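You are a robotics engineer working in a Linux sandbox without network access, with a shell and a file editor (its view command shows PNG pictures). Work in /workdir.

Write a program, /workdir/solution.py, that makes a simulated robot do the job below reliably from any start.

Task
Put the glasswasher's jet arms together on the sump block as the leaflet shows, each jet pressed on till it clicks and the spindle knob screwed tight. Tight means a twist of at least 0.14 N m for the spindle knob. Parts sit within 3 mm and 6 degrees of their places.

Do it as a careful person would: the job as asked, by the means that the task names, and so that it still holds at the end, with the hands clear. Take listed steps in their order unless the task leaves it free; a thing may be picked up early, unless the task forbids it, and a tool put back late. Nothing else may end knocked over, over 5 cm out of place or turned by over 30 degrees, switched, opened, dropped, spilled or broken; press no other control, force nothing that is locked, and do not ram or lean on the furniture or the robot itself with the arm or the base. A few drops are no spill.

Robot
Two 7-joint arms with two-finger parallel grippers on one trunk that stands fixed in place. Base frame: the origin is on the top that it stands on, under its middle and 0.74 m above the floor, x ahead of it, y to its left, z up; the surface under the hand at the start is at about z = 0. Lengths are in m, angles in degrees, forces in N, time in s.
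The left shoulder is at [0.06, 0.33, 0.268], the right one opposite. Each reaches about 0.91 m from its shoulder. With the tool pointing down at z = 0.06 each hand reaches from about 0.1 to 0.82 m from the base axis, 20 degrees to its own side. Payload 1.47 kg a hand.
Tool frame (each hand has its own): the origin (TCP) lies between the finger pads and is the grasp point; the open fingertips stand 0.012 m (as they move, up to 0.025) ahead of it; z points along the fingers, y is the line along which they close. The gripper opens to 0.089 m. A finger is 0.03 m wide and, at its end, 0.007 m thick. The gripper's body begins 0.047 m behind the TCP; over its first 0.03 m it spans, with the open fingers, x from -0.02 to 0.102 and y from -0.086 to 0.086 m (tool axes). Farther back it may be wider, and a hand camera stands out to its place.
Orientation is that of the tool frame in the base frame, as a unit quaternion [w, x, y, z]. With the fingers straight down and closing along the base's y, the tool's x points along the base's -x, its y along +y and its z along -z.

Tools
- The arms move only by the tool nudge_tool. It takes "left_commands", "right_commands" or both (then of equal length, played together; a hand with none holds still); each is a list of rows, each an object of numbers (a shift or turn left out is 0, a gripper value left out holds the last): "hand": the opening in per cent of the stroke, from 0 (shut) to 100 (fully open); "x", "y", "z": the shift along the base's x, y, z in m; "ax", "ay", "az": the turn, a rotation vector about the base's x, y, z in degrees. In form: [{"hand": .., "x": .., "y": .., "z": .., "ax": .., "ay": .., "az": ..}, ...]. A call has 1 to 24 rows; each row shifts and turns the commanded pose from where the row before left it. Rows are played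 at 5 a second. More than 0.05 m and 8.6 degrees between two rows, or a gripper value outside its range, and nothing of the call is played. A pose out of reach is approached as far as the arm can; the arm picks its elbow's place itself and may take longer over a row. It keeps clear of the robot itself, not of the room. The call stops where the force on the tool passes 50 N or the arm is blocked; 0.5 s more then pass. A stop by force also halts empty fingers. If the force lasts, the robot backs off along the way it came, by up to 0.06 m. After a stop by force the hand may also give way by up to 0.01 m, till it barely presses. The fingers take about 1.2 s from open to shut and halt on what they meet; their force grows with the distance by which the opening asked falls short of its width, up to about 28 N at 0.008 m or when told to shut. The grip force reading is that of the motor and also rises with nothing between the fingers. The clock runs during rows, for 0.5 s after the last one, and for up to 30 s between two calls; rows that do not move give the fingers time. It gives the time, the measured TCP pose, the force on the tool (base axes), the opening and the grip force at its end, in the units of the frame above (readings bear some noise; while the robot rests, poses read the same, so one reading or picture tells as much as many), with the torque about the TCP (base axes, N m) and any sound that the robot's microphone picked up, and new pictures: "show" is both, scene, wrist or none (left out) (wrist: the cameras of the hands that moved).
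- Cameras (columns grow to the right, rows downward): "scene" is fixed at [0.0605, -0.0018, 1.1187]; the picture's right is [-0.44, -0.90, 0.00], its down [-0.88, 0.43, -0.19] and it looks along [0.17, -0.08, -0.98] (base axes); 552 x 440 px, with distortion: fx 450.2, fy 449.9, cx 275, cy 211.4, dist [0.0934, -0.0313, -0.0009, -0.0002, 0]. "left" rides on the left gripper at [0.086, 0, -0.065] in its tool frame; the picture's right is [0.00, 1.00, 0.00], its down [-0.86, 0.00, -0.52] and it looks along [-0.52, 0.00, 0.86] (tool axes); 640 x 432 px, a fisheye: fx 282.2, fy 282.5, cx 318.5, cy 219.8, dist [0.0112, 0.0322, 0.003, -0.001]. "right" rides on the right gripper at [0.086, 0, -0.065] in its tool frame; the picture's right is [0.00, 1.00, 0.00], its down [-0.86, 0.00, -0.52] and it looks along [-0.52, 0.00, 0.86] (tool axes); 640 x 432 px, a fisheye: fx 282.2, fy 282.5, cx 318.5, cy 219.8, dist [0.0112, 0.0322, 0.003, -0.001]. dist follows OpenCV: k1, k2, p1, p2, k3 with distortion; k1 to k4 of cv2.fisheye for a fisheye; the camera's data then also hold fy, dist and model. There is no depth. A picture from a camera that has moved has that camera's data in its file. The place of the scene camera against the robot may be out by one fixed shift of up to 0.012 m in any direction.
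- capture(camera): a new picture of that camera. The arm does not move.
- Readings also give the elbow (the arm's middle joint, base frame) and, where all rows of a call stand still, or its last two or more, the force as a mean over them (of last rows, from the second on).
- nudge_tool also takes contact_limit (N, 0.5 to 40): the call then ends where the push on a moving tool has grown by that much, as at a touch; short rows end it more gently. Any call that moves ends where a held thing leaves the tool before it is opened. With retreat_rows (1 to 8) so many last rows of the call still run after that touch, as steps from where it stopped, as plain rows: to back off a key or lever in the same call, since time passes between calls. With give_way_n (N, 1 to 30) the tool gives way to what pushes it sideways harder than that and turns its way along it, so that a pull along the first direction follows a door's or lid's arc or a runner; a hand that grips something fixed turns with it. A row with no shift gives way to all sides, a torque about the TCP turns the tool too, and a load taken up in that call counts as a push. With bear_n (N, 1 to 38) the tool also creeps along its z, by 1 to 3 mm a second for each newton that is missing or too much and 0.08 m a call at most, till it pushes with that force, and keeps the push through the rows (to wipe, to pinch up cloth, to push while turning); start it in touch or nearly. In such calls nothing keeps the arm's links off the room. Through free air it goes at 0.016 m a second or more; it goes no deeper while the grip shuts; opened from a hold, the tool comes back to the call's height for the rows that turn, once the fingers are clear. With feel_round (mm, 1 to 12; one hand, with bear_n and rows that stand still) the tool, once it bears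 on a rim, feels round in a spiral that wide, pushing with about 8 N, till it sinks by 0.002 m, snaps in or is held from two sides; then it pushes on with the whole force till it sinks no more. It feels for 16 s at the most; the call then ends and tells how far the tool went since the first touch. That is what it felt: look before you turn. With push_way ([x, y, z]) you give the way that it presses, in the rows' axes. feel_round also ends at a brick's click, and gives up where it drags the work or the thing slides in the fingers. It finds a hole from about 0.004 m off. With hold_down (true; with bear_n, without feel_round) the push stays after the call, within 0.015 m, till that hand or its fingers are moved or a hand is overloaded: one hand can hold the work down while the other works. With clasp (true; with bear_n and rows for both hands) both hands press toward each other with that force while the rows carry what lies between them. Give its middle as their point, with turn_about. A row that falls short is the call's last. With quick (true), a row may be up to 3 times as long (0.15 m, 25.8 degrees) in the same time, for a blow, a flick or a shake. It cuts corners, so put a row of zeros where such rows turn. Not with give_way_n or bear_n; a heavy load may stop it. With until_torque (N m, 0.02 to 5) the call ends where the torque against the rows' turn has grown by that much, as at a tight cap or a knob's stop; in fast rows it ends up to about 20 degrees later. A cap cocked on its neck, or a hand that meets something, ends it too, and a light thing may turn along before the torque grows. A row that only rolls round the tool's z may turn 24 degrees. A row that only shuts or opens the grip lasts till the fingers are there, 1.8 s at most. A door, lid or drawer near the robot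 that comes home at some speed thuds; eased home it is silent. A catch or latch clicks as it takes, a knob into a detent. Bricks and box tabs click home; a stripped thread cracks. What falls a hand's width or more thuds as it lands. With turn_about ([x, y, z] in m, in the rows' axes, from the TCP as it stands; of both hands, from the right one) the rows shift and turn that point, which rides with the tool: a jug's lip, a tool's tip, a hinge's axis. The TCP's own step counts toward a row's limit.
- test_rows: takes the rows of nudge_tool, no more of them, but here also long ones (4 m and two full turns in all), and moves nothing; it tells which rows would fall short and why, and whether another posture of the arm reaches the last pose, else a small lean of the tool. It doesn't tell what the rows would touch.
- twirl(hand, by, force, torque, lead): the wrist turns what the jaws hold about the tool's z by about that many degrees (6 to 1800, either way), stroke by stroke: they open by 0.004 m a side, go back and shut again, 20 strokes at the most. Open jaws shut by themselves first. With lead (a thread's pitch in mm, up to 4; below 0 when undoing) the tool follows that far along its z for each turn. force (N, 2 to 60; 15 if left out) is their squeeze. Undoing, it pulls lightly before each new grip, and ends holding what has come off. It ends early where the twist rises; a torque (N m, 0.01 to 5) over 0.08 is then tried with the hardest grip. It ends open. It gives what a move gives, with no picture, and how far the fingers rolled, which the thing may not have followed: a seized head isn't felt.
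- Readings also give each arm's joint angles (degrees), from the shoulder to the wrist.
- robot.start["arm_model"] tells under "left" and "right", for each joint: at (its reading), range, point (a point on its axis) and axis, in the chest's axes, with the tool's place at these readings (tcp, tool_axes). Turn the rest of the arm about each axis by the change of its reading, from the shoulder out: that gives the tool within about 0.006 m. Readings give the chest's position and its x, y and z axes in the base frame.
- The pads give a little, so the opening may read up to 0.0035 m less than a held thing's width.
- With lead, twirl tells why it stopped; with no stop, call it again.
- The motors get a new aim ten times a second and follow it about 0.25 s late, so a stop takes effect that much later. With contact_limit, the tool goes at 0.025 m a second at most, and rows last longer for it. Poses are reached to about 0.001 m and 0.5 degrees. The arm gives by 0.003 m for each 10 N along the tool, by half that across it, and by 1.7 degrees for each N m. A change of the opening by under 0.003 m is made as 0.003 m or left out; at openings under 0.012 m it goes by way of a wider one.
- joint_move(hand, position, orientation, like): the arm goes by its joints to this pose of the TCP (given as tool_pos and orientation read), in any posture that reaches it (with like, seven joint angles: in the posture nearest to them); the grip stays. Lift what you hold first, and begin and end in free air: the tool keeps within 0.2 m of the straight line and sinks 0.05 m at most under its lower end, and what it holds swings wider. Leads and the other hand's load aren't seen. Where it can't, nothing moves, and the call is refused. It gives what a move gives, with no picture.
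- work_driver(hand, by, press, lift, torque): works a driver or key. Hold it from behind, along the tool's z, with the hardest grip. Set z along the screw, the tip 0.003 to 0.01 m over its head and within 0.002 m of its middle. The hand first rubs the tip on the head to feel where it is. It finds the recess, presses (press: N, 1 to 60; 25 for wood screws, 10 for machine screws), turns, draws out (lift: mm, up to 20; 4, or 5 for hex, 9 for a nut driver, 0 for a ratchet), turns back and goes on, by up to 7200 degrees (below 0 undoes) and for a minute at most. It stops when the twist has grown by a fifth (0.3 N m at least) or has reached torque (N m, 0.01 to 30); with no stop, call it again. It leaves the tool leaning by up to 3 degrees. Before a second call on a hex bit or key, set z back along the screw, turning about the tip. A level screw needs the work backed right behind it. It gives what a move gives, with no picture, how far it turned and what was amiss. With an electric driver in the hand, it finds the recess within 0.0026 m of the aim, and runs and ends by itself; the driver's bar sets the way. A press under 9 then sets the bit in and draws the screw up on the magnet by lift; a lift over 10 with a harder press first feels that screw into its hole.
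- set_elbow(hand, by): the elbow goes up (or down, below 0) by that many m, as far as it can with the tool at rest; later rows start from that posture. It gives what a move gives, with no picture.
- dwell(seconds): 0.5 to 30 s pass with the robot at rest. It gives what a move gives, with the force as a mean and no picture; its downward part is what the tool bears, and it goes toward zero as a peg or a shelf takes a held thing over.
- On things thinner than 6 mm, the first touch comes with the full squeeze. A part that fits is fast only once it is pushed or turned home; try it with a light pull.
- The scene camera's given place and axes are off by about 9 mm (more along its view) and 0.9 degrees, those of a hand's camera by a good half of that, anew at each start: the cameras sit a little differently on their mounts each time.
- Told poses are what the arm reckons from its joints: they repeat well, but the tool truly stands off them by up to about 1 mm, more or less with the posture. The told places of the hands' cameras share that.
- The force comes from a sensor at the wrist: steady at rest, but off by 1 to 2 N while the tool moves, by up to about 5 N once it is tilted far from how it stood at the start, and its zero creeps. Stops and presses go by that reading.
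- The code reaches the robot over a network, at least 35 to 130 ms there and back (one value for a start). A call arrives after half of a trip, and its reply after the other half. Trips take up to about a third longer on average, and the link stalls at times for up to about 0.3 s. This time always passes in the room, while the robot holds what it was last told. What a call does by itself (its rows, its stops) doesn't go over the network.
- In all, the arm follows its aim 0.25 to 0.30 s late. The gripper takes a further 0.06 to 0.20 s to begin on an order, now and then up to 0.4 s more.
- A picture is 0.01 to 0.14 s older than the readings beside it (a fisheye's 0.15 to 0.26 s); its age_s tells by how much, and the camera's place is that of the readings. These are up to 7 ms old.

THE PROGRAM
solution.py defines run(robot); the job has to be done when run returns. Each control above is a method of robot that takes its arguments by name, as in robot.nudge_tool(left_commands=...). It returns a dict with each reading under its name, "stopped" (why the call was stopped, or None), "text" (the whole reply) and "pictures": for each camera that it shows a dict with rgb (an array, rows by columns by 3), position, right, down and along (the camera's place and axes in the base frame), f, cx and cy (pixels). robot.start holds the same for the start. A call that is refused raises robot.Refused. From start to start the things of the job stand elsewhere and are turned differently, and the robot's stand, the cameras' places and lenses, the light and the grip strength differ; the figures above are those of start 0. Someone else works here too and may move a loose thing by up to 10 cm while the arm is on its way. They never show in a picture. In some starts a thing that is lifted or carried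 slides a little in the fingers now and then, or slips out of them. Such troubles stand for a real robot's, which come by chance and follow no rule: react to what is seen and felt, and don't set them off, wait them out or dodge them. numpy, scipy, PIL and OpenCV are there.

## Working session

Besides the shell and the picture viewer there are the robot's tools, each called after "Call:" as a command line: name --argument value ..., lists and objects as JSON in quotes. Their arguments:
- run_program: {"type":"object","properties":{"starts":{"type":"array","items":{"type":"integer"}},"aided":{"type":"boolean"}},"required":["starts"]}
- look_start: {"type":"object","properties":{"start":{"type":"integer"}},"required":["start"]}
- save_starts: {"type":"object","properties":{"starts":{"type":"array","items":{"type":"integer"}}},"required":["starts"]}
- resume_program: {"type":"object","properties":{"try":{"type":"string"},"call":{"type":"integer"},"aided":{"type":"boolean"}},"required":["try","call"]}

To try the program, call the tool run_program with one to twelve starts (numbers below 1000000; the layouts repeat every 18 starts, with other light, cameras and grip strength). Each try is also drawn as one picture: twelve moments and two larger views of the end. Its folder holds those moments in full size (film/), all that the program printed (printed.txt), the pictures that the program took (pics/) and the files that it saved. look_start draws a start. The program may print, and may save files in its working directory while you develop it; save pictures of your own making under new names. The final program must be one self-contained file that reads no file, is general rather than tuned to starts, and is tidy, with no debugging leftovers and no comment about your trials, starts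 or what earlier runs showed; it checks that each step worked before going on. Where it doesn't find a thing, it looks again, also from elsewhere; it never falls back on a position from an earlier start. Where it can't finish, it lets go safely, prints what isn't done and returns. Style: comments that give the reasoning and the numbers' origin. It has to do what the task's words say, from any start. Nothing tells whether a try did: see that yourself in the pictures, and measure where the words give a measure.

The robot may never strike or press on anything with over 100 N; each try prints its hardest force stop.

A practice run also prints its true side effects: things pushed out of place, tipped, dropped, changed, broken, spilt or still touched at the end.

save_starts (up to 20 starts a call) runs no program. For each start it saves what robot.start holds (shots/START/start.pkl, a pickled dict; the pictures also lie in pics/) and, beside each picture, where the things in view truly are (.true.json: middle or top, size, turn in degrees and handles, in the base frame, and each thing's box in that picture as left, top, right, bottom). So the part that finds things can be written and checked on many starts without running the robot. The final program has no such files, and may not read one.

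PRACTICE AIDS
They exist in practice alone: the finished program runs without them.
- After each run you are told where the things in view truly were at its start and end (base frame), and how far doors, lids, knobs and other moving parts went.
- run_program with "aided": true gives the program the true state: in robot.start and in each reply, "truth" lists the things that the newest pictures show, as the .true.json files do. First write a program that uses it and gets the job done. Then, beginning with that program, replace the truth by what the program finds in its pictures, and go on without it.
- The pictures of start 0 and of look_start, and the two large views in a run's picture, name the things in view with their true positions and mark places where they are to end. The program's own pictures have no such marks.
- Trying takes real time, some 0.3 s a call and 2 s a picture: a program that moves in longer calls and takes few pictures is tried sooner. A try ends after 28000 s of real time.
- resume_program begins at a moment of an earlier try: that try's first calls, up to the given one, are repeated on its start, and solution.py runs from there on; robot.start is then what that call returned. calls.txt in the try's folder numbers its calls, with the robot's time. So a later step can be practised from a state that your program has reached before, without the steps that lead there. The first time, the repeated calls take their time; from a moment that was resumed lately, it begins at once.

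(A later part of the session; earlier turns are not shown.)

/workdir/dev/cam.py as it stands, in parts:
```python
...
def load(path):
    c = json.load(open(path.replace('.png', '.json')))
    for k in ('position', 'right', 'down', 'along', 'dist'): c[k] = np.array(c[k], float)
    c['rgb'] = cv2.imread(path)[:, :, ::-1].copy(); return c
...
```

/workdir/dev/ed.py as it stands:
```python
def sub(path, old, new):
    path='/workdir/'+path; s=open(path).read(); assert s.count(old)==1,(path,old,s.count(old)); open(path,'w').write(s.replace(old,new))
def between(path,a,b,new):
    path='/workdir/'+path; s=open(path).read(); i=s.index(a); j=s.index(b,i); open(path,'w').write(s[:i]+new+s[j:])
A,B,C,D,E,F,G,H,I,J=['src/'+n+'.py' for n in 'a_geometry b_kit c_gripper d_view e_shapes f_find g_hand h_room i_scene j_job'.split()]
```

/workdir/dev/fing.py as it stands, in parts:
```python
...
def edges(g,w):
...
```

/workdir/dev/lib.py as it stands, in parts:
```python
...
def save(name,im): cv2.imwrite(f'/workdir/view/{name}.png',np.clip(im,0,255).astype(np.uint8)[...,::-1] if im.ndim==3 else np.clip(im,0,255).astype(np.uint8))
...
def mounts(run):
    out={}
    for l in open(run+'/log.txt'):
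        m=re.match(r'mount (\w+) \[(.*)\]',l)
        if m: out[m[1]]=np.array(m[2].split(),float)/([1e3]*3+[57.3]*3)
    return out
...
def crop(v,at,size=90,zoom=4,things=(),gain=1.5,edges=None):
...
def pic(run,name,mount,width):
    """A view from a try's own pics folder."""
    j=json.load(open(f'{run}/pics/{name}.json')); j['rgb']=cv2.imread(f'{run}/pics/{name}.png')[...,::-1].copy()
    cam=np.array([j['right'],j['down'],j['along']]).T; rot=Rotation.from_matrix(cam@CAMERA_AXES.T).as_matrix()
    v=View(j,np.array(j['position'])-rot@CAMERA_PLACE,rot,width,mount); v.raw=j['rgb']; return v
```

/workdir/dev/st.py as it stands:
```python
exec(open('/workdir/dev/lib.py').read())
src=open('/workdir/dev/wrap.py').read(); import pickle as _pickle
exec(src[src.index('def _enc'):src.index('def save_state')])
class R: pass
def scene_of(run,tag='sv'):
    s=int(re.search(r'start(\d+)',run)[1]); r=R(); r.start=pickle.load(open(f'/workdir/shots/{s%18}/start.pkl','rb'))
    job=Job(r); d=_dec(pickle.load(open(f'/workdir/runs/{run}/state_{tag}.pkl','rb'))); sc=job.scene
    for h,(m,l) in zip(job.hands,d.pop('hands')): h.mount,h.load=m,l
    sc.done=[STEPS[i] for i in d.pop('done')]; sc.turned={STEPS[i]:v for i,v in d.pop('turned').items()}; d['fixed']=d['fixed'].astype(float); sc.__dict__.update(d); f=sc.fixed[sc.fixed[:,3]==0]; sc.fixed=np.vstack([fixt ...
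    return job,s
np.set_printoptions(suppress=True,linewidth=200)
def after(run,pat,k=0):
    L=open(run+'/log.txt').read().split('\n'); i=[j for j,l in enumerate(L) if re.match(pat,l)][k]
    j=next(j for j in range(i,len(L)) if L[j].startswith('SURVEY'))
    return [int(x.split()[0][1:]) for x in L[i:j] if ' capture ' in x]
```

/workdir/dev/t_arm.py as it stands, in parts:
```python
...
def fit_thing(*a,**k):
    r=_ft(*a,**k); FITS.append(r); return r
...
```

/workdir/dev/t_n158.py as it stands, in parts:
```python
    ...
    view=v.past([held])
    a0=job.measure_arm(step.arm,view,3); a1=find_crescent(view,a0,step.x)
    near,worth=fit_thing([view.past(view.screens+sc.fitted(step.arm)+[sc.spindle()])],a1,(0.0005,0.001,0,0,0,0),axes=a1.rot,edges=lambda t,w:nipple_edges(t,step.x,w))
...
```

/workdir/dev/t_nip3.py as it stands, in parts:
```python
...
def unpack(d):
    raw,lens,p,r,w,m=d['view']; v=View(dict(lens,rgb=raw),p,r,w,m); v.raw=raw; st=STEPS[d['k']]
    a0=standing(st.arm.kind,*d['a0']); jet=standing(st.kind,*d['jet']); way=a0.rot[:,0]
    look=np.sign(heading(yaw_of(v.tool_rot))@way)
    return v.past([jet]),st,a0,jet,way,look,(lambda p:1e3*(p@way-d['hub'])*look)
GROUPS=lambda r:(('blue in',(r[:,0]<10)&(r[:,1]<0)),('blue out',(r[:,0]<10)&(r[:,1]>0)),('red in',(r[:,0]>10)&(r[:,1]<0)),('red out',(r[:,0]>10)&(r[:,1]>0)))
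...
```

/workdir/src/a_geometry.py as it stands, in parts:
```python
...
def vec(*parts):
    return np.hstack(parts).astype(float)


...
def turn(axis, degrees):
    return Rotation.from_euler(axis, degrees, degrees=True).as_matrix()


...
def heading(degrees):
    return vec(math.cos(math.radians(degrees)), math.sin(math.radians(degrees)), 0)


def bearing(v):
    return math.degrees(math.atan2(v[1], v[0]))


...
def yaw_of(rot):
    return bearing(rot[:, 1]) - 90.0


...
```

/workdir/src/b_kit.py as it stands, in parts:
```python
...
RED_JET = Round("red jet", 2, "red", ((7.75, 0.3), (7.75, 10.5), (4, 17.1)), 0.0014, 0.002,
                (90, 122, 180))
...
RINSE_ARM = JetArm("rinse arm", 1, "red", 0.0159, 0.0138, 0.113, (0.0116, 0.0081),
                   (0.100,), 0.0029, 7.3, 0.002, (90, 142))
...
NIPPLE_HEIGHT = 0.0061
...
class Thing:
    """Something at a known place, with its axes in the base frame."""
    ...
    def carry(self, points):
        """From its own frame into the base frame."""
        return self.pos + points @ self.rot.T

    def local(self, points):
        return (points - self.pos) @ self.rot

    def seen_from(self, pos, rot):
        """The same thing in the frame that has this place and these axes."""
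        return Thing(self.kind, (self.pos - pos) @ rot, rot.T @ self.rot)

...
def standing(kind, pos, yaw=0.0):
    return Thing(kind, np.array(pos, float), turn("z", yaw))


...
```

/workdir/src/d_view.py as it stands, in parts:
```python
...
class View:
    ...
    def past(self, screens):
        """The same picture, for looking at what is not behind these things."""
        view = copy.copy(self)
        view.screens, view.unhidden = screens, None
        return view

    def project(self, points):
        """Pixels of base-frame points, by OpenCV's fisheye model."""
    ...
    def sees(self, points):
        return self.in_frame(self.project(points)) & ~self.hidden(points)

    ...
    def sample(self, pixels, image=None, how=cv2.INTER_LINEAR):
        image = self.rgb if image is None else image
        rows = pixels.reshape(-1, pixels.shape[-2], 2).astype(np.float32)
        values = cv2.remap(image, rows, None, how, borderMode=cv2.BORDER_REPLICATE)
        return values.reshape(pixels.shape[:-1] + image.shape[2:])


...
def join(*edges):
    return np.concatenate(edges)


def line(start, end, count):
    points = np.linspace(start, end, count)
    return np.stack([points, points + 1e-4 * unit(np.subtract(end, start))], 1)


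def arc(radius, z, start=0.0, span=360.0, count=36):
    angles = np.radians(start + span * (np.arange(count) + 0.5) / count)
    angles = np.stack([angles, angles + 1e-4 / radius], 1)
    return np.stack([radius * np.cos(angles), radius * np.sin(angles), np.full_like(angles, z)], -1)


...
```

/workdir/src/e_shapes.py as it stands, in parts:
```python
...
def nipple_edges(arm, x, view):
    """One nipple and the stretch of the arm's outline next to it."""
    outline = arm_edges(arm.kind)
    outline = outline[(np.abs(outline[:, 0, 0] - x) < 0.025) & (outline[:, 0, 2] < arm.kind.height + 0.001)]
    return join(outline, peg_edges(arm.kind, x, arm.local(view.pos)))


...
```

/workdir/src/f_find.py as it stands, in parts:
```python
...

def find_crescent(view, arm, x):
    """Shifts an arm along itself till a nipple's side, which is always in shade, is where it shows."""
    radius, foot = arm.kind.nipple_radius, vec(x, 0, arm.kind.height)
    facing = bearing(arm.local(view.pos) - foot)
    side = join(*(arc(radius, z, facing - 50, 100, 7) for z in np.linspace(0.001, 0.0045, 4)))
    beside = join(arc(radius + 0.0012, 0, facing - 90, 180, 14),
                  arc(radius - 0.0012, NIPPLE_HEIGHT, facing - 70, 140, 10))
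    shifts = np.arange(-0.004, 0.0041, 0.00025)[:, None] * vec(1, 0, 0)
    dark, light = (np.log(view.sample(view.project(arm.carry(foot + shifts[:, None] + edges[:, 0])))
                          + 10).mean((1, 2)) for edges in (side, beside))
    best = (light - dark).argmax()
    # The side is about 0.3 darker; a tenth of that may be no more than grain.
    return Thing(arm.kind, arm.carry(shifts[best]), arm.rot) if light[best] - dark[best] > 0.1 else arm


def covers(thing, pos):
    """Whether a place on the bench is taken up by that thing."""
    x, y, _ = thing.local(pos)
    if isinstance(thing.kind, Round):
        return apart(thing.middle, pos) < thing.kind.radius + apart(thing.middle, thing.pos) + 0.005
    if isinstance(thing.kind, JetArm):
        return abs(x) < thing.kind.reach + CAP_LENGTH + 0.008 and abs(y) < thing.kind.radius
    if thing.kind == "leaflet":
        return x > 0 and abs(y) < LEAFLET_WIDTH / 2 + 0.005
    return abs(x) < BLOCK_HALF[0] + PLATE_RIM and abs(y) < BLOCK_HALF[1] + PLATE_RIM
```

View /workdir/view/nips_a.png

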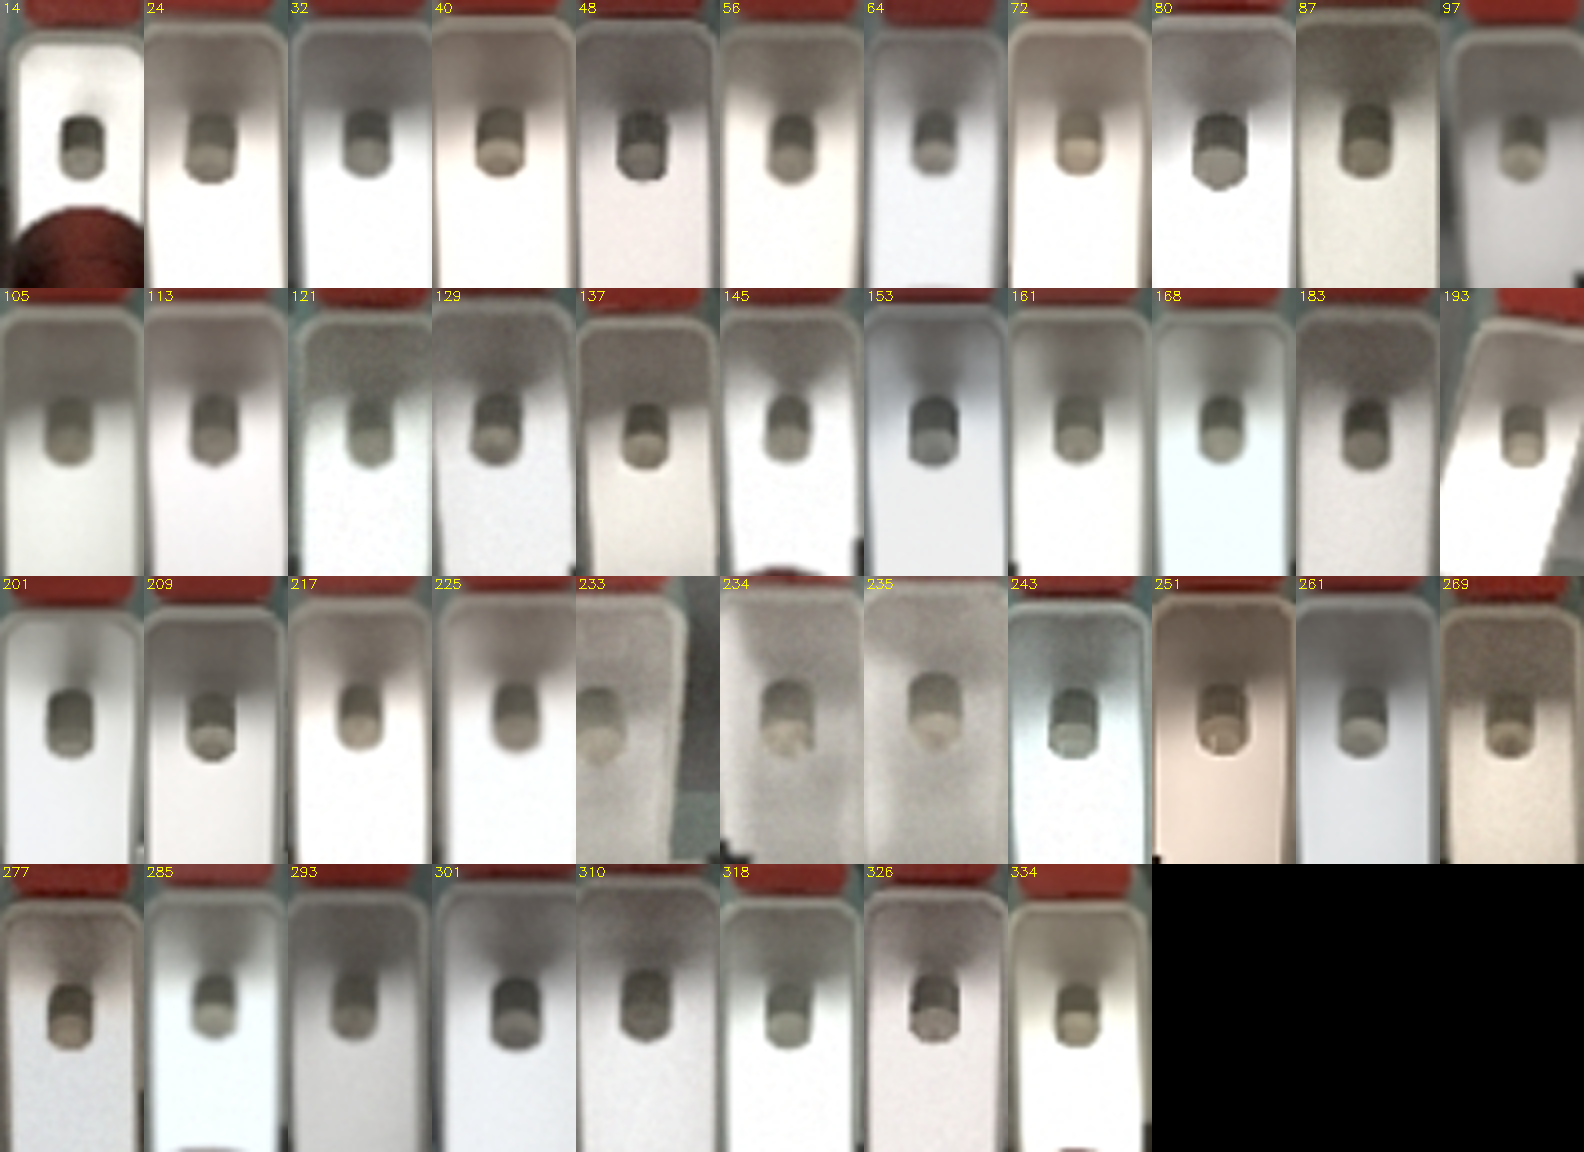

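View /workdir/view/nips.png

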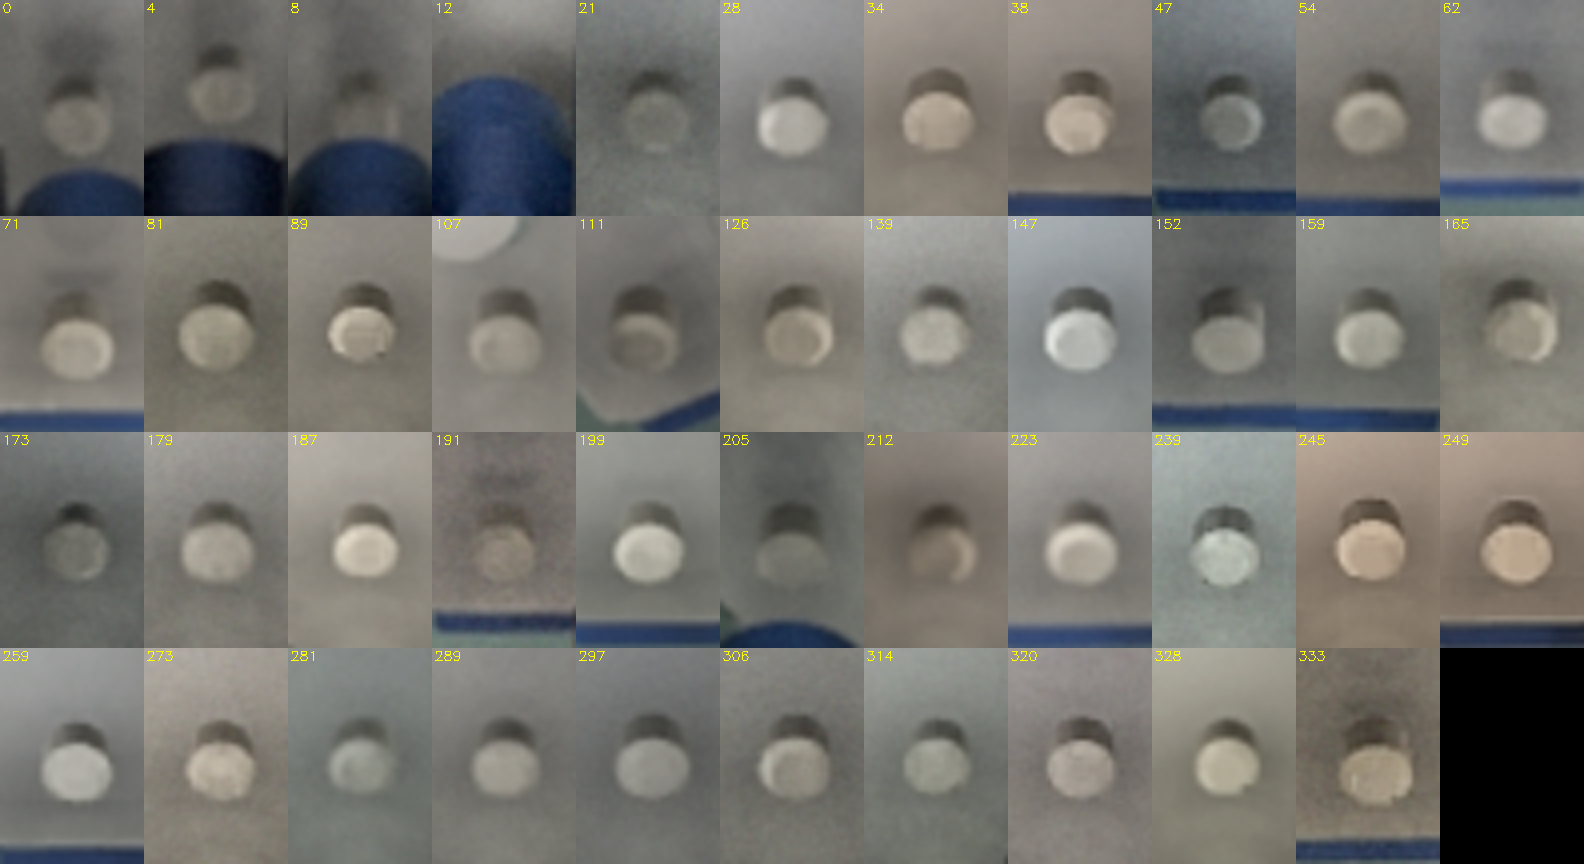

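```bash
cd /workdir && cat > dev/t_nip5.py <<'E'
exec(open('/workdir/dev/t_nip3.py').read().split("if sys.argv[0]")[0])
def find_cap(view, arm, x):
    kind = arm.kind
    end = vec(math.copysign(kind.reach, x), 0, kind.height)
    border = line(end - vec(0, 0.004, 0), end + vec(0, 0.004, 0), 7)[:, 0]
    shifts = np.arange(-0.005, 0.0051, 0.00025)[:, None] * vec(1, 0, 0)
    pts=[arm.carry(border + shifts[:, None] + vec(side*np.sign(x), 0, 0)) for side in (-0.0007, 0.0007)]
    inner, outer = (np.ptp(np.log(view.sample(view.project(p)) + 10), axis=-1).mean(1) for p in pts)
    gain=(outer-inner)*view.sees(pts[1]).all(1)
    best = gain.argmax()
    return Thing(kind, arm.carry(shifts[best]), arm.rot), gain[best]
rows=[]
for i,d in enumerate(data):
    v,st,a0,jet,way,look,e=unpack(d)
    if abs(st.x)<0.09: continue
    a1=find_crescent(v,a0,st.x); a2,g=find_cap(v,a0,st.x)
    rows.append((d['k'],look*np.sign(st.x),e(a0.pos),e(a1.pos),e(a2.pos),e(a2.pos)-e(a1.pos),g,i,abs(heading(yaw_of(v.tool_rot))@way)))
r=np.array(rows)
for name,sel in GROUPS(r):
    print(name,sel.sum(),'median',np.median(r[sel,2:7],0).round(2),'sd',r[sel,2:6].std(0).round(2),'least gain',np.sort(r[sel,6])[:6].round(2))
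    m=np.median(r[sel,5])
    for q in r[sel]:
        if abs(q[5]-m)>1.0: print('   ',q.round(2))
E
python dev/t_nip5.py
```

```text
blue in 27 median [ 0.1  -0.2  -2.22 -1.75  0.71] sd [0.65 0.39 0.53 0.27] least gain [0.5  0.51 0.58 0.6  0.63 0.63]
blue out 53 median [-0.35 -0.44  0.31  0.75  0.53] sd [0.45 0.42 1.28 1.06] least gain [-0.   -0.    0.39  0.4   0.41  0.45]
    [ 8.    1.   -1.38 -1.38 -6.38 -5.   -0.   12.    1.  ]
    [ 9.    1.    1.21  0.46  6.21  5.75 -0.   13.    1.  ]
red in 41 median [-1.04 -0.29 -3.49 -3.25  0.67] sd [0.83 0.63 0.74 0.33] least gain [0.26 0.51 0.51 0.53 0.55 0.55]
red out 43 median [0.33 0.03 1.39 1.5  0.4 ] sd [1.14 1.36 1.32 1.72] least gain [-0.   -0.   -0.   -0.    0.    0.01]
    [13.    1.    0.35  0.1   5.35  5.25 -0.   17.    1.  ]
    [13.    1.   -0.05 -0.55 -3.05 -2.5   0.   25.    0.94]
    [13.    1.   -0.06  0.44  0.94  0.5   0.24 33.    0.94]
    [13.    1.    0.53  0.28 -0.22 -0.5   0.01 88.    0.95]
    [ 13.     1.    -0.56  -0.56   4.44   5.    -0.   130.     1.  ]
    [ 13.     1.     0.92   4.92   1.17  -3.75   0.47 252.     1.  ]
    [ 13.     1.    -1.47   2.53  -1.47  -4.     0.5  253.     1.  ]
    [ 13.     1.     1.74   5.74   2.24  -3.5    0.38 302.     1.  ]
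```

```bash
cd /workdir && cat > dev/t_nip6.py <<'E'
exec(open('/workdir/dev/t_nip3.py').read().split("if sys.argv[0]")[0])
shifts = np.arange(-0.006, 0.0061, 0.00025)[:, None] * vec(1, 0, 0)
def zones(view, arm, x):
    radius, foot = arm.kind.nipple_radius, vec(x, 0, arm.kind.height)
    facing = bearing(arm.local(view.pos) - foot)
    def S(edges): return np.log(view.sample(view.project(arm.carry(foot + shifts[:, None] + edges[:, 0]))) + 10).mean(2)
    return dict(side=S(join(*(arc(radius, z, facing - 50, 100, 7) for z in np.linspace(0.001, 0.0045, 4)))),
      near=S(arc(radius + 0.0012, 0, facing - 90, 180, 14)), top=S(arc(radius - 0.0012, NIPPLE_HEIGHT, facing - 70, 140, 10)),
      fin=S(arc(radius - 0.001, NIPPLE_HEIGHT, facing + 90, 180, 10)), fout=S(arc(radius + 0.001, NIPPLE_HEIGHT, facing + 90, 180, 10)))
Z=[]
for i,d in enumerate(data):
    v,st,a0,jet,way,look,e=unpack(d)
    if i in (4,8,12,13,190,235,15,16,17): continue
    Z.append((i,d['k'],look*np.sign(st.x),e(a0.pos)+look*shifts[:,0]*1e3,zones(v,a0,st.x)))
m=mounts('runs/057_start158')['right']; v=pic('runs/056_start158','550_right',m,0.0156); a0=standing(RINSE_ARM,(0.3252,-0.1675,0.117),-0.6)
Z.append((999,13,1,-(shifts[:,0]*1e3-1.0),zones(v,a0,-0.1)))
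def old(z): return np.hstack([z['near'],z['top']]).mean(1)-z['side'].mean(1)
def far(z): return np.abs(z['fin']-z['fout']).mean(1)
def a(z): return z['top'].mean(1)-z['side'].mean(1)
def c(z): return z['near'].mean(1)-z['side'].mean(1)
V={'old':old,'old+far':lambda z:old(z)+far(z),'old+.5far':lambda z:old(z)+.5*far(z),'clip':lambda z:np.minimum(old(z),.3)+np.minimum(far(z),.3),
 'prod':lambda z:np.sqrt(np.maximum(old(z),0)*far(z)),'prod.05':lambda z:np.sqrt(np.maximum(old(z),0)*(far(z)+.05)),'prod.1':lambda z:np.sqrt(np.maximum(old(z),0)*(far(z)+.1)),
 'aprod':lambda z:np.sqrt(np.maximum(a(z),0)*(far(z)+.05)), 'tanh':lambda z:np.tanh(a(z)/.2)+np.tanh(c(z)/.2)+np.tanh(far(z)/.2),'tanh2':lambda z:np.tanh(a(z)/.2)+.5*np.tanh(c(z)/.2)+np.tanh(far(z)/.2)}
for name,f in V.items():
    R=[]
    for i,k,side,err,z in Z:
        s=f(z); g=np.abs(err+0.2)<1.6; b=np.abs(err+0.2)>2.4
        R.append((k,side,err[s.argmax()],s[g].max()/max(s[b].max(),1e-3),i,s.max()))
    R=np.array(R); print(name)
    for gname,sel in GROUPS(R):
        o=np.argsort(R[sel,3])[:4]
        print('   %-8s mean %.2f sd %.2f worst ratios'%(gname,R[sel,2].mean(),R[sel,2].std()),R[sel,3][o].round(2),R[sel,4][o].astype(int),'least',R[sel,5].min().round(2))
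E
python dev/t_nip6.py
```

```text
old
   blue in  mean -0.24 sd 0.42 worst ratios [1.8  2.13 2.13 2.23] [ 92 213 266 215] least 0.26
   blue out mean -0.29 sd 0.54 worst ratios [1.   1.23 1.27 1.52] [  3   9  50 188] least 0.16
   red in   mean 0.64 sd 2.12 worst ratios [0.64 0.74 0.75 0.86] [233 105 310 269] least 0.03
   red out  mean 2.40 sd 2.84 worst ratios [0.06 0.36 0.49 0.57] [253 999 218 270] least 0.12
old+far
   blue in  mean -0.27 sd 0.47 worst ratios [1.42 1.56 1.65 1.7 ] [ 92  78 308  86] least 0.34
   blue out mean -0.32 sd 0.51 worst ratios [1.32 1.37 1.64 1.65] [ 50 188   3 191] least 0.37
   red in   mean -0.60 sd 0.61 worst ratios [0.94 1.32 1.39 1.43] [233 129 145 217] least 0.34
   red out  mean 0.22 sd 1.49 worst ratios [0.63 0.98 1.   1.14] [253 262 294 202] least 0.27
old+.5far
   blue in  mean -0.27 sd 0.46 worst ratios [1.56 1.93 2.06 2.11] [ 92  86 213 131] least 0.31
   blue out mean -0.31 sd 0.50 worst ratios [1.3  1.31 1.44 1.58] [ 50   3 188   9] least 0.25
   red in   mean -0.55 sd 0.64 worst ratios [0.92 1.46 1.53 1.53] [233 234 129 310] least 0.19
   red out  mean 0.32 sd 1.49 worst ratios [0.5  0.95 0.97 1.07] [253 294 262 270] least 0.19
clip
   blue in  mean -0.45 sd 0.80 worst ratios [1.19 1.2  1.32 1.48] [ 92  78 308  86] least 0.33
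   blue out mean -0.66 sd 0.75 worst ratios [0.98 1.03 1.22 1.32] [188  50 189 109] least 0.35
   red in   mean 0.40 sd 1.11 worst ratios [0.95 1.   1.1  1.11] [233  14 168 217] least 0.33
   red out  mean 0.79 sd 2.04 worst ratios [0.62 0.84 0.91 0.94] [253 270 294 262] least 0.27
prod
   blue in  mean -0.43 sd 0.61 worst ratios [1.18 1.41 1.44 1.5 ] [ 92 171  86 131] least 0.1
   blue out mean -0.34 sd 0.55 worst ratios [1.11 1.33 1.34 1.58] [188  50 189 198] least 0.13
   red in   mean -0.59 sd 0.62 worst ratios [0.79 1.42 1.48 1.53] [233 234 217  14] least 0.1
   red out  mean 0.23 sd 1.51 worst ratios [0.11 0.95 0.97 1.07] [253 294 262 270] least 0.12
prod.05
   blue in  mean -0.36 sd 0.53 worst ratios [1.22 1.47 1.51 1.52] [ 92  86 171 131] least 0.16
   blue out mean -0.33 sd 0.53 worst ratios [1.16 1.3  1.37 1.4 ] [188  50 189   3] least 0.19
   red in   mean -0.59 sd 0.62 worst ratios [0.79 1.36 1.46 1.51] [233 234 217 129] least 0.11
   red out  mean 0.20 sd 1.51 worst ratios [0.16 0.94 0.97 1.04] [253 294 262 270] least 0.15
prod.1
   blue in  mean -0.30 sd 0.50 worst ratios [1.24 1.48 1.55 1.55] [ 92  86 171 131] least 0.21
   blue out mean -0.32 sd 0.52 worst ratios [1.18 1.28 1.29 1.38] [188  50   3 189] least 0.21
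   red in   mean -0.57 sd 0.63 worst ratios [0.79 1.33 1.45 1.49] [233 234 217 129] least 0.12
   red out  mean 0.20 sd 1.51 worst ratios [0.18 0.94 0.97 1.02] [253 294 262 270] least 0.17
aprod
   blue in  mean -0.28 sd 0.54 worst ratios [1.24 1.37 1.39 1.44] [265 308  92  78] least 0.18
   blue out mean -0.26 sd 0.55 worst ratios [1.15 1.22 1.24 1.25] [  3  50   9 188] least 0.17
   red in   mean -0.40 sd 1.05 worst ratios [0.76 1.07 1.61 1.7 ] [ 14 233 145 234] least 0.28
   red out  mean 0.91 sd 2.08 worst ratios [0.57 0.85 0.88 0.89] [253 262 294 202] least 0.21
tanh
   blue in  mean -0.48 sd 0.60 worst ratios [1.08 1.28 1.29 1.51] [ 92  86 131 171] least 1.96
   blue out mean -0.36 sd 0.56 worst ratios [1.04 1.08 1.16 1.2 ] [188  50 189   3] least 1.95
   red in   mean -0.35 sd 0.66 worst ratios [0.91 1.09 1.14 1.17] [233  14  40 277] least 1.27
   red out  mean -0.24 sd 0.81 worst ratios [0.52 1.03 1.03 1.08] [253 294 270  73] least 1.52
tanh2
   blue in  mean -0.47 sd 0.65 worst ratios [1.08 1.28 1.3  1.34] [ 92 131  86 265] least 1.56
   blue out mean -0.36 sd 0.58 worst ratios [1.03 1.07 1.17 1.19] [188  50 189   3] least 1.6
   red in   mean -0.35 sd 0.63 worst ratios [0.98 1.06 1.14 1.19] [233  14  40 277] least 1.48
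   red out  mean -0.18 sd 0.75 worst ratios [0.68 1.02 1.02 1.07] [253 294 270  73] least 1.5
```

```bash
cd /workdir && ls runs/058_start158/pics runs/059_start158/pics | tail -22 | tr '\n' ' '; cat > dev/t_h158.py <<'E'
exec(open('/workdir/dev/st.py').read())
m=mounts('runs/057_start158')['right']
v0=pic('runs/056_start158','550_right',m,0.0156)
held=Thing(RED_JET,v0.tool_pos+vec(0.0034,0,-0.0272),turn('z',180)); axes=turn('z',yaw_of(v0.tool_rot))
seen,w=fit_thing([v0],held,(0.002,0.0004,0,0,0,0),axes=axes); print(w); load=seen.seen_from(v0.tool_pos,v0.tool_rot); ims=[crop(v0,seen.middle,40,6,[seen])]
for run in ('058','059'):
    f=sorted(glob.glob(f'runs/{run}_start158/pics/*_right.png'))[-1]; v=pic(f'runs/{run}_start158',f.split('/')[-1][:-4],m,0.0156)
    held=Thing(RED_JET,v.tool_pos+v.tool_rot@load.pos,v.tool_rot@load.rot)
    a,wa=fit_thing([v],held,(0.002,0.0004,0,0,0,0),axes=axes)
    b,wb=fit_thing([v],held,(0.002,0.0004,0.002,0,0,0),((0,0.005,0.001),(2,0.006,0.001)),axes)
    c,wc=fit_thing([v],held,(0.002,0.0004,0,0,8,0),((0,0.005,0.001),(4,24,4)),axes)
    print(run,wa,((a.pos-held.pos)*1e3).round(1),wb,((b.pos-held.pos)*1e3).round(1),wc,((c.pos-held.pos)*1e3).round(1),held.tilt,c.tilt)
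    ims.append(crop(v,held.middle,40,6,[held]))
save('h158',np.hstack(ims))
E
python dev/t_h158.py
```

```text
runs/058_start158/pics: 557_right.json 557_right.png 558_scene.json 558_scene.png  runs/059_start158/pics: 564_right.json 564_right.png 565_scene.json 565_scene.png 0.30985915492957744
058 0.4507042253521127 [-1.6  0.1  0. ] 0.5633802816901409 [ 2.7 -0.   4.8] 0.6338028169014085 [0.5 0.  0. ] 0.03595272296041139 7.201364478725453
059 0.22535211267605634 [0.3 0.1 0. ] 0.4794520547945205 [ 3.2 -0.1  7.3] 0.6164383561643836 [1.1 0.1 0. ] 0.8552676225105077 22.643862502752185
```

View /workdir/view/h158.png

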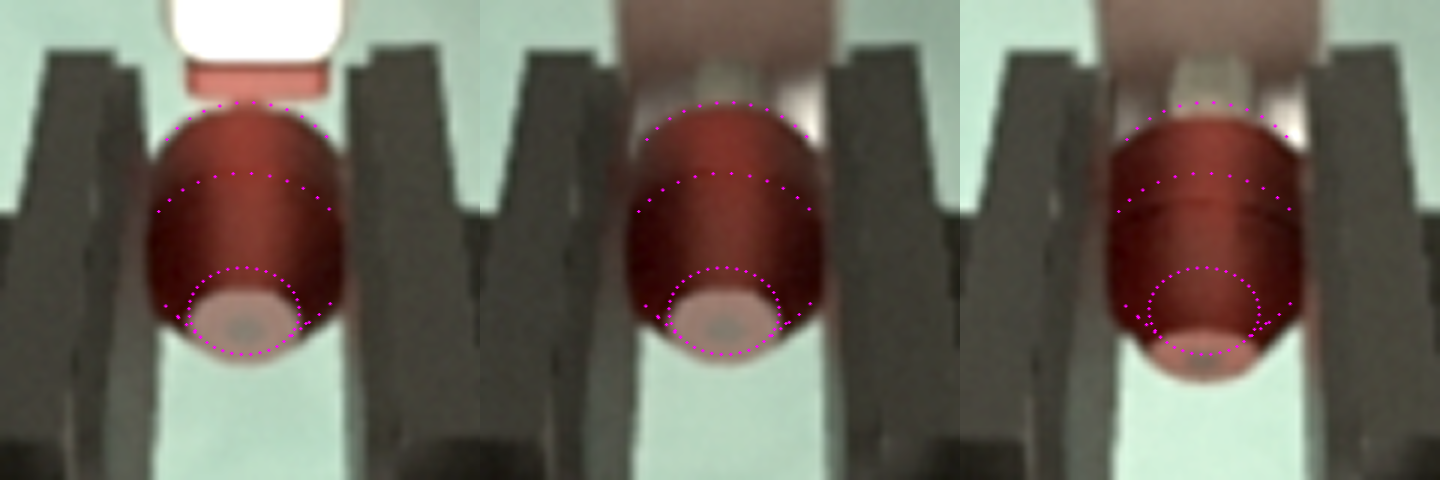

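```bash
cd /workdir && awk '$4=="capture" && $2>560 && $2<860' runs/056_start151/calls.txt | awk '{printf "%s:%s ", $1,$2}'; echo; python - <<'E'
import glob,json
from PIL import Image, ImageDraw
fs=sorted(glob.glob('/workdir/runs/056_start151/pics/*_right.png')+glob.glob('/workdir/runs/056_start151/pics/*_left.png'),key=lambda f:int(f.split('/')[-1].split('_')[0]))
sel=[]
for f in fs:
    j=json.load(open(f[:-4]+'.json')); n=int(f.split('/')[-1].split('_')[0])
    if n>480 and 0.235<j['position'][2]<0.285: sel.append(f)
print([f.split('/')[-1] for f in sel])
W=Image.new('RGB',(6*260,3*286))
for i,f in enumerate(sel[:18]):
    im=Image.open(f).crop((255,170,385,313)).resize((260,286),Image.LANCZOS)
    ImageDraw.Draw(im).text((4,4),f.split('/')[-1],fill=(255,255,0))
    W.paste(im,(260*(i%6),286*(i//6)))
W.save('/tmp/m.png')
E
```

```text
503:565.3 512:573.8 516:576.0 535:595.0 544:603.5 548:605.7 563:617.7 578:629.8 597:647.1 600:649.2 612:661.4 626:675.2 642:696.4 646:700.2 650:705.9 654:708.8 658:712.9 664:723.5 668:729.9 672:733.4 676:737.0 681:743.7 684:745.8 696:757.9 709:771.0 716:780.8 720:784.6 724:790.4 728:793.6 732:797.6 738:808.0 742:814.5 746:818.0 750:822.9 758:838.7 767:852.1 
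['485_right.png', '491_right.png', '531_left.png', '537_left.png', '595_right.png', '610_right.png', '625_right.png', '648_right.png', '660_right.png', '675_right.png', '735_right.png', '747_right.png', '760_right.png', '878_right.png', '910_left.png', '917_left.png', '937_right.png', '978_right.png']
```

View /tmp/m.png

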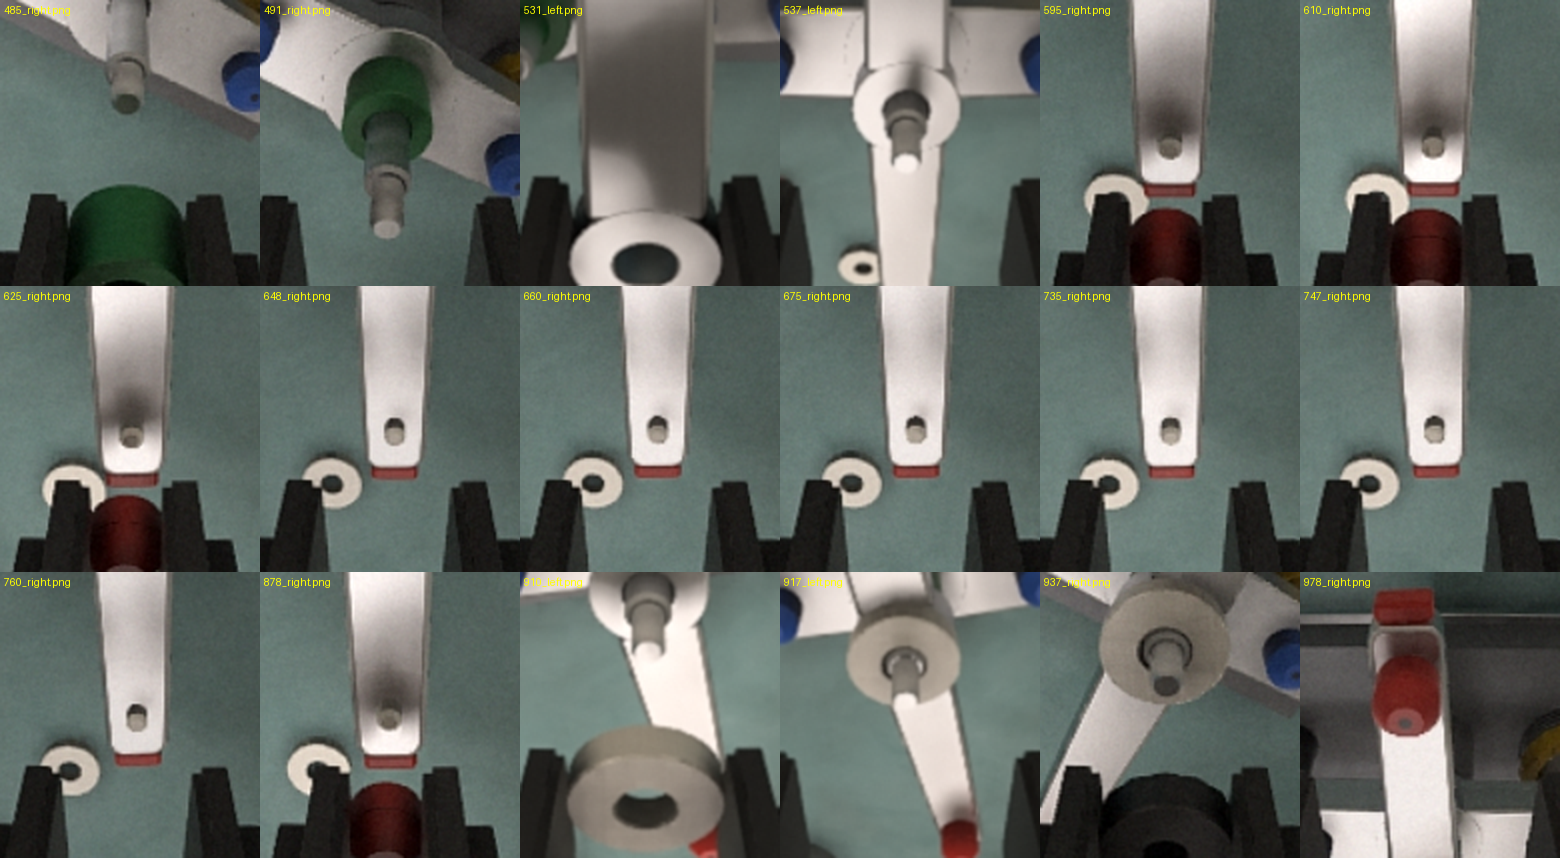

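```bash
cd /workdir && python - <<'E'
exec(open('/workdir/dev/ed.py').read())
s=open(F).read()
a=s.index('def find_crescent'); b=s.index('def covers')
s=s[:a]+'''def shift_along(view, arm, span, image, low, high):
    """The arm so shifted along itself that an image is low at some of its points and high at others."""
    shifts = np.arange(-span, span + 1e-4, 0.00025)[:, None] * vec(1, 0, 0)
    low, high = (arm.carry(shifts[:, None] + edges[:, 0]) for edges in (low, high))
    contrast = view.sample(view.project(high), image).mean(1) - view.sample(view.project(low), image).mean(1)
    contrast *= view.sees(high).mean(1) > 0.5
    # In log units the contrasts sought are 0.3 or more; a tenth may be no more than grain.
    return Thing(arm.kind, arm.carry(shifts[contrast.argmax()]), arm.rot) if contrast.max() > 0.1 else arm


def align_by_nipple(view, arm, x):
    """Finds how far along itself an arm stands, which its long straight edges do not tell."""
    kind, logs, span = arm.kind, np.log(view.rgb + 10), 0.003
    radius, foot, eye = kind.nipple_radius, vec(x, 0, kind.height), arm.local(view.pos)
    if abs(x) == max(kind.nipples):
        # Against glare a nipple's top may pass for its side, but nothing passes for the cap next to
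        # it. Its colour begins 1 mm past the steel's top edge and, seen from outside, 2 mm under it.
        end = vec(math.copysign(kind.reach, x), 0, kind.height - 0.002 * (eye[0] / x > kind.reach / abs(x)))
        border, out = line(end - (0, 0.004, 0), end + (0, 0.004, 0), 7), vec(np.sign(x), 0, 0)
        capped = shift_along(view, arm, 0.005, np.ptp(logs, axis=2), border + 0.0003 * out,
                             border + 0.0017 * out)
        arm, span = capped, span if capped is arm else 0.0015
    # The nipple's side is in shade, and darker than its top and the steel round its foot.
    facing = bearing(eye - foot)
    side = join(*(arc(radius, z, facing - 50, 100, 7) for z in np.linspace(0.001, 0.0045, 4)))
    beside = join(arc(radius + 0.0012, 0, facing - 90, 180, 14),
                  arc(radius - 0.0012, NIPPLE_HEIGHT, facing - 70, 140, 10))
    return shift_along(view, arm, span, logs.mean(2), side + foot, beside + foot)


'''+s[b:]
open(F,'w').write(s)
sub(J,'find_crescent(view,','align_by_nipple(view,')
E
sed -n '/^def arc/,/^def join/p;/    def sample/,/^$/p' src/a_geometry.py src/d_view.py
cat > dev/t_nip7.py <<'E'
exec(open('/workdir/dev/t_nip3.py').read().split("if sys.argv[0]")[0])
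def pipeline(v,a0,x):
    a1=align_by_nipple(v,a0,x)
    near,w=fit_thing([v],a1,(0.0005,0.001,0,0,0,0),axes=a1.rot,edges=lambda t,u:nipple_edges(t,x,u))
    return a1,(near if w>.35 else a1)
rows=[]
for i,d in enumerate(data):
    v,st,a0,jet,way,look,e=unpack(d)
    if i in (4,190,235,12,13): continue
    for off in (0,-0.002,0.002):
        a=Thing(a0.kind,a0.pos+off*way,a0.rot); a1,a2=pipeline(v,a,st.x)
        rows.append((d['k'],look*np.sign(st.x),e(a.pos),e(a1.pos),e(a2.pos),e(d['fin']),i,off*1e3))
r=np.array(rows)
for name,sel in GROUPS(r):
    for tag,s in (('as is',sel&(r[:,7]==0)),('+-2',sel&(r[:,7]!=0))):
        print(name,tag,s.sum(),'mean',r[s,2:6].mean(0).round(2),'sd',r[s,2:6].std(0).round(2),'bad',[(int(q[6]),int(q[7]),round(float(q[4]),1)) for q in r[s] if abs(q[4])>1.7])
for run,names,w in (('158',['550'],.0156),('151',['595','610','625','878'],.0156)):
    m=mounts('runs/057_start'+run)['right']
    for n in names:
        v=pic('runs/056_start'+run,n+'_right',m,w); v=v.past([standing(RED_JET,v.tool_pos+vec(0.0034,0,-0.0272))])
        a0=fit_thing([v],standing(RINSE_ARM,(0.325,-0.1675,0.117),0),(0.001,0.002,0,0,0,3),((1,0.003,0.001),(5,3,.25)))[0]
        print(run,n,[(a.pos[0]*1e3).round(1) for a in (a0,*pipeline(v,a0,-0.1))])
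E
python dev/t_nip7.py
```

```text
    def sample(self, pixels, image=None, how=cv2.INTER_LINEAR):
        image = self.rgb if image is None else image
        rows = pixels.reshape(-1, pixels.shape[-2], 2).astype(np.float32)
        values = cv2.remap(image, rows, None, how, borderMode=cv2.BORDER_REPLICATE)
        return values.reshape(pixels.shape[:-1] + image.shape[2:])

def arc(radius, z, start=0.0, span=360.0, count=36):
    angles = np.radians(start + span * (np.arange(count) + 0.5) / count)
    angles = np.stack([angles, angles + 1e-4 / radius], 1)
    return np.stack([radius * np.cos(angles), radius * np.sin(angles), np.full_like(angles, z)], -1)


def across(view, edges):
    """Where edges lie in the picture, and the direction across them."""
    pixels = view.project(edges)
    along = unit(pixels[..., 1, :] - pixels[..., 0, :])
    return pixels[..., 0, :], np.stack([along[..., 1], -along[..., 0]], -1)


def edge_contrast(view, edges):
    """Relative change of colour over 2 px across each edge; edges may have leading axes."""
    pixels, normals = across(view, edges)
    a, b = view.sample(pixels + normals), view.sample(pixels - normals)
    return np.linalg.norm(a - b, axis=-1) / (np.linalg.norm(a + b, axis=-1) / 2 + 20)


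def nearest_edges(view, edges, reach):
    """Looks up to `reach` px across each model edge for the picture's edge, to a fraction of a px.

    Gives the pixels, the normals and which of them showed an edge at all.
    """
    pixels, normals = across(view, edges)
    steps = np.arange(-reach - 0.75, reach + 0.8, 0.25)
    colours = view.sample(pixels[:, None] + steps[:, None] * normals[:, None], how=cv2.INTER_CUBIC)
    slope = np.linalg.norm(colours[:, 4:] - colours[:, :-4], axis=-1)
    left, middle, right = slope[:, :-2], slope[:, 1:-1], slope[:, 2:]
    steps = steps[3:-3]
    peaks = middle * ((middle >= left) & (middle > right)) / (1 + (steps / reach) ** 2)
    pick = np.arange(len(edges)), peaks.argmax(1)
    bend = np.minimum(left[pick] - 2 * middle[pick] + right[pick], -1e-6)
    offset = steps[pick[1]] + 0.25 * np.clip((left[pick] - right[pick]) / (2 * bend), -1, 1)
    # Grain alone makes slopes of up to about 3 grey levels a pixel.
    return pixels + offset[:, None] * normals, normals, peaks[pick] > 3.5


def best_guess(views, model, guesses):
    """Of the guessed parameters, those whose edges show the most contrast."""
    scores = np.zeros(len(guesses))
    for view in views:
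        edges = np.array([model(view, guess) for guess in guesses])
        pixels = view.project(edges[..., 0, :])
        # The cap and the root keep a few glaring edges from outvoting many faint ones.
        contrast = np.sqrt(np.minimum(edge_contrast(view, edges), 0.25))
        shown = view.sample(pixels, view.open_pixels()) > 0.9
        if shown.any():
            scores += np.where(shown, contrast, contrast[shown].mean()).sum(1)
    return np.array(guesses[scores.argmax()], float)


def fit_edges(views, model, start, spread, reaches=(3.0, 1.5, 1.0), occluded=True):
    """Adjusts the parameters of `model(view, parameters)` till its edges lie on the pictures'.

    `spread` tells how far each parameter may be expected to lie from `start`. Gives the
    parameters, how many edges were found within 0.7 px, and how many were in sight.
    """
    start, spread = np.array(start, float), np.array(spread, float)
    values = start.copy()
    for reach in reaches:
        matches, shown_count = [], 0
        for view in views:
            edges = model(view, values)
            shown = view.sees(edges[:, 0]) if occluded else np.ones(len(edges), bool)
            pixels, normals, found = nearest_edges(view, edges, reach)
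            keep = shown & found
            matches.append((view, keep, pixels[keep], normals[keep]))
            shown_count += shown.sum()
        if sum(keep.sum() for _, keep, _, _ in matches) < 2 * len(values) + 4:
            return values, 0, shown_count

        def misses(trial):
            points = [model(view, trial)[keep, 0] for view, keep, _, _ in matches]
            return np.concatenate([((view.project(at) - pixels) * normals).sum(1) for at, (
                view, _, pixels, normals) in zip(points, matches)])

        def cost(steps):
            # A good edge is found to about 0.2 px, which sets the weight of the expectation.
            return np.r_[misses(start + steps * spread), 0.2 * steps / np.hypot(1, steps / 3) ** 0.5]

        steps = least_squares(cost, (values - start) / spread, loss="cauchy", f_scale=0.25 * reach,
                              max_nfev=12).x
        values = start + steps * spread
    return values, (np.abs(misses(values)) < 0.7).sum(), shown_count


def calibrate(views):
    """Finds how a hand camera really sits on its mount, from the fingers in its pictures.

    The fingers are the one thing whose place in the tool frame is known exactly, and they stand
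    just where the camera has to be right. Pictures at several openings fix all six freedoms.
    """
    # The mount may be out by 2 cm, so first try shifts on a grid of 1.5 x 1.5 x 3 mm.
    shifts = np.mgrid[-0.018:0.0181:0.0015, -0.018:0.0181:0.0015, -0.024:0.0241:0.003]
    shifts = shifts.reshape(3, -1).T
    scores = np.zeros(len(shifts))
    for view in views:
        view.set_mount(np.zeros(6))
        edges = view.from_tool(finger_outline(view.width)[::2])
        pixels, normals = across(view, edges[None] - (shifts @ view.rot.T)[:, None, None])
        grey = cv2.GaussianBlur(np.log(view.rgb.mean(2) + 10), (0, 0), 1.5)
        a, b = view.sample(pixels + 3 * normals, grey), view.sample(pixels - 3 * normals, grey)
        # Fingers are black: an edge counts the more, the darker its dark side is.
        dark = np.minimum(a, b) < np.percentile(grey[grey > math.log(14)], 25)
        scores += (np.minimum(np.abs(a - b), 0.6) * dark).sum(1)

    def model(view, mount):
        view.set_mount(mount)
        return view.from_tool(finger_outline(view.width))

    # The camera's axes are good to about 0.4 degrees (0.007 rad).
    return fit_edges(views, model, vec(shifts[scores.argmax()], 0, 0, 0),
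                     [0.003] * 3 + [0.007] * 3, reaches=(5.0, 3.0, 1.5, 1.0), occluded=False)[0]


blue in as is 83 mean [ 0.08 -0.24 -0.14 -0.13] sd [0.67 0.42 0.43 0.43] bad []
blue in +-2 166 mean [ 0.08 -0.22 -0.14 -0.13] sd [2.11 0.44 0.43 0.43] bad []
blue out as is 165 mean [-0.13 -0.29 -0.25 -0.26] sd [0.59 0.54 0.57 0.55] bad [(3, 0, 2.4), (9, 0, 1.9)]
blue out +-2 330 mean [-0.13 -0.29 -0.25 -0.26] sd [2.08 0.54 0.57 0.55] bad [(3, -2, 2.4), (3, 2, 2.4), (9, -2, 1.9), (9, 2, 1.9)]
red in as is 40 mean [-0.89 -0.23 -0.47 -0.42] sd [0.77 0.54 0.54 0.53] bad []
red in +-2 80 mean [-0.89 -0.23 -0.47 -0.42] sd [2.14 0.53 0.54 0.53] bad []
red out as is 43 mean [ 0.05 -0.13  0.02  0.26] sd [1.14 0.79 0.68 1.53] bad [(253, 0, -2.5)]
red out +-2 86 mean [ 0.05 -0.24 -0.06  0.26] sd [2.3  1.   0.79 1.53] bad [(15, 2, -1.9), (16, 2, -3.6), (253, -2, -2.5), (253, 2, -2.5)]
158 550 [np.float64(325.1), np.float64(326.9), np.float64(326.7)]
151 595 [np.float64(325.5), np.float64(326.2), np.float64(326.1)]
151 610 [np.float64(324.7), np.float64(326.5), np.float64(326.5)]
151 625 [np.float64(325.1), np.float64(327.1), np.float64(326.8)]
151 878 [np.float64(325.2), np.float64(326.7), np.float64(326.7)]
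```

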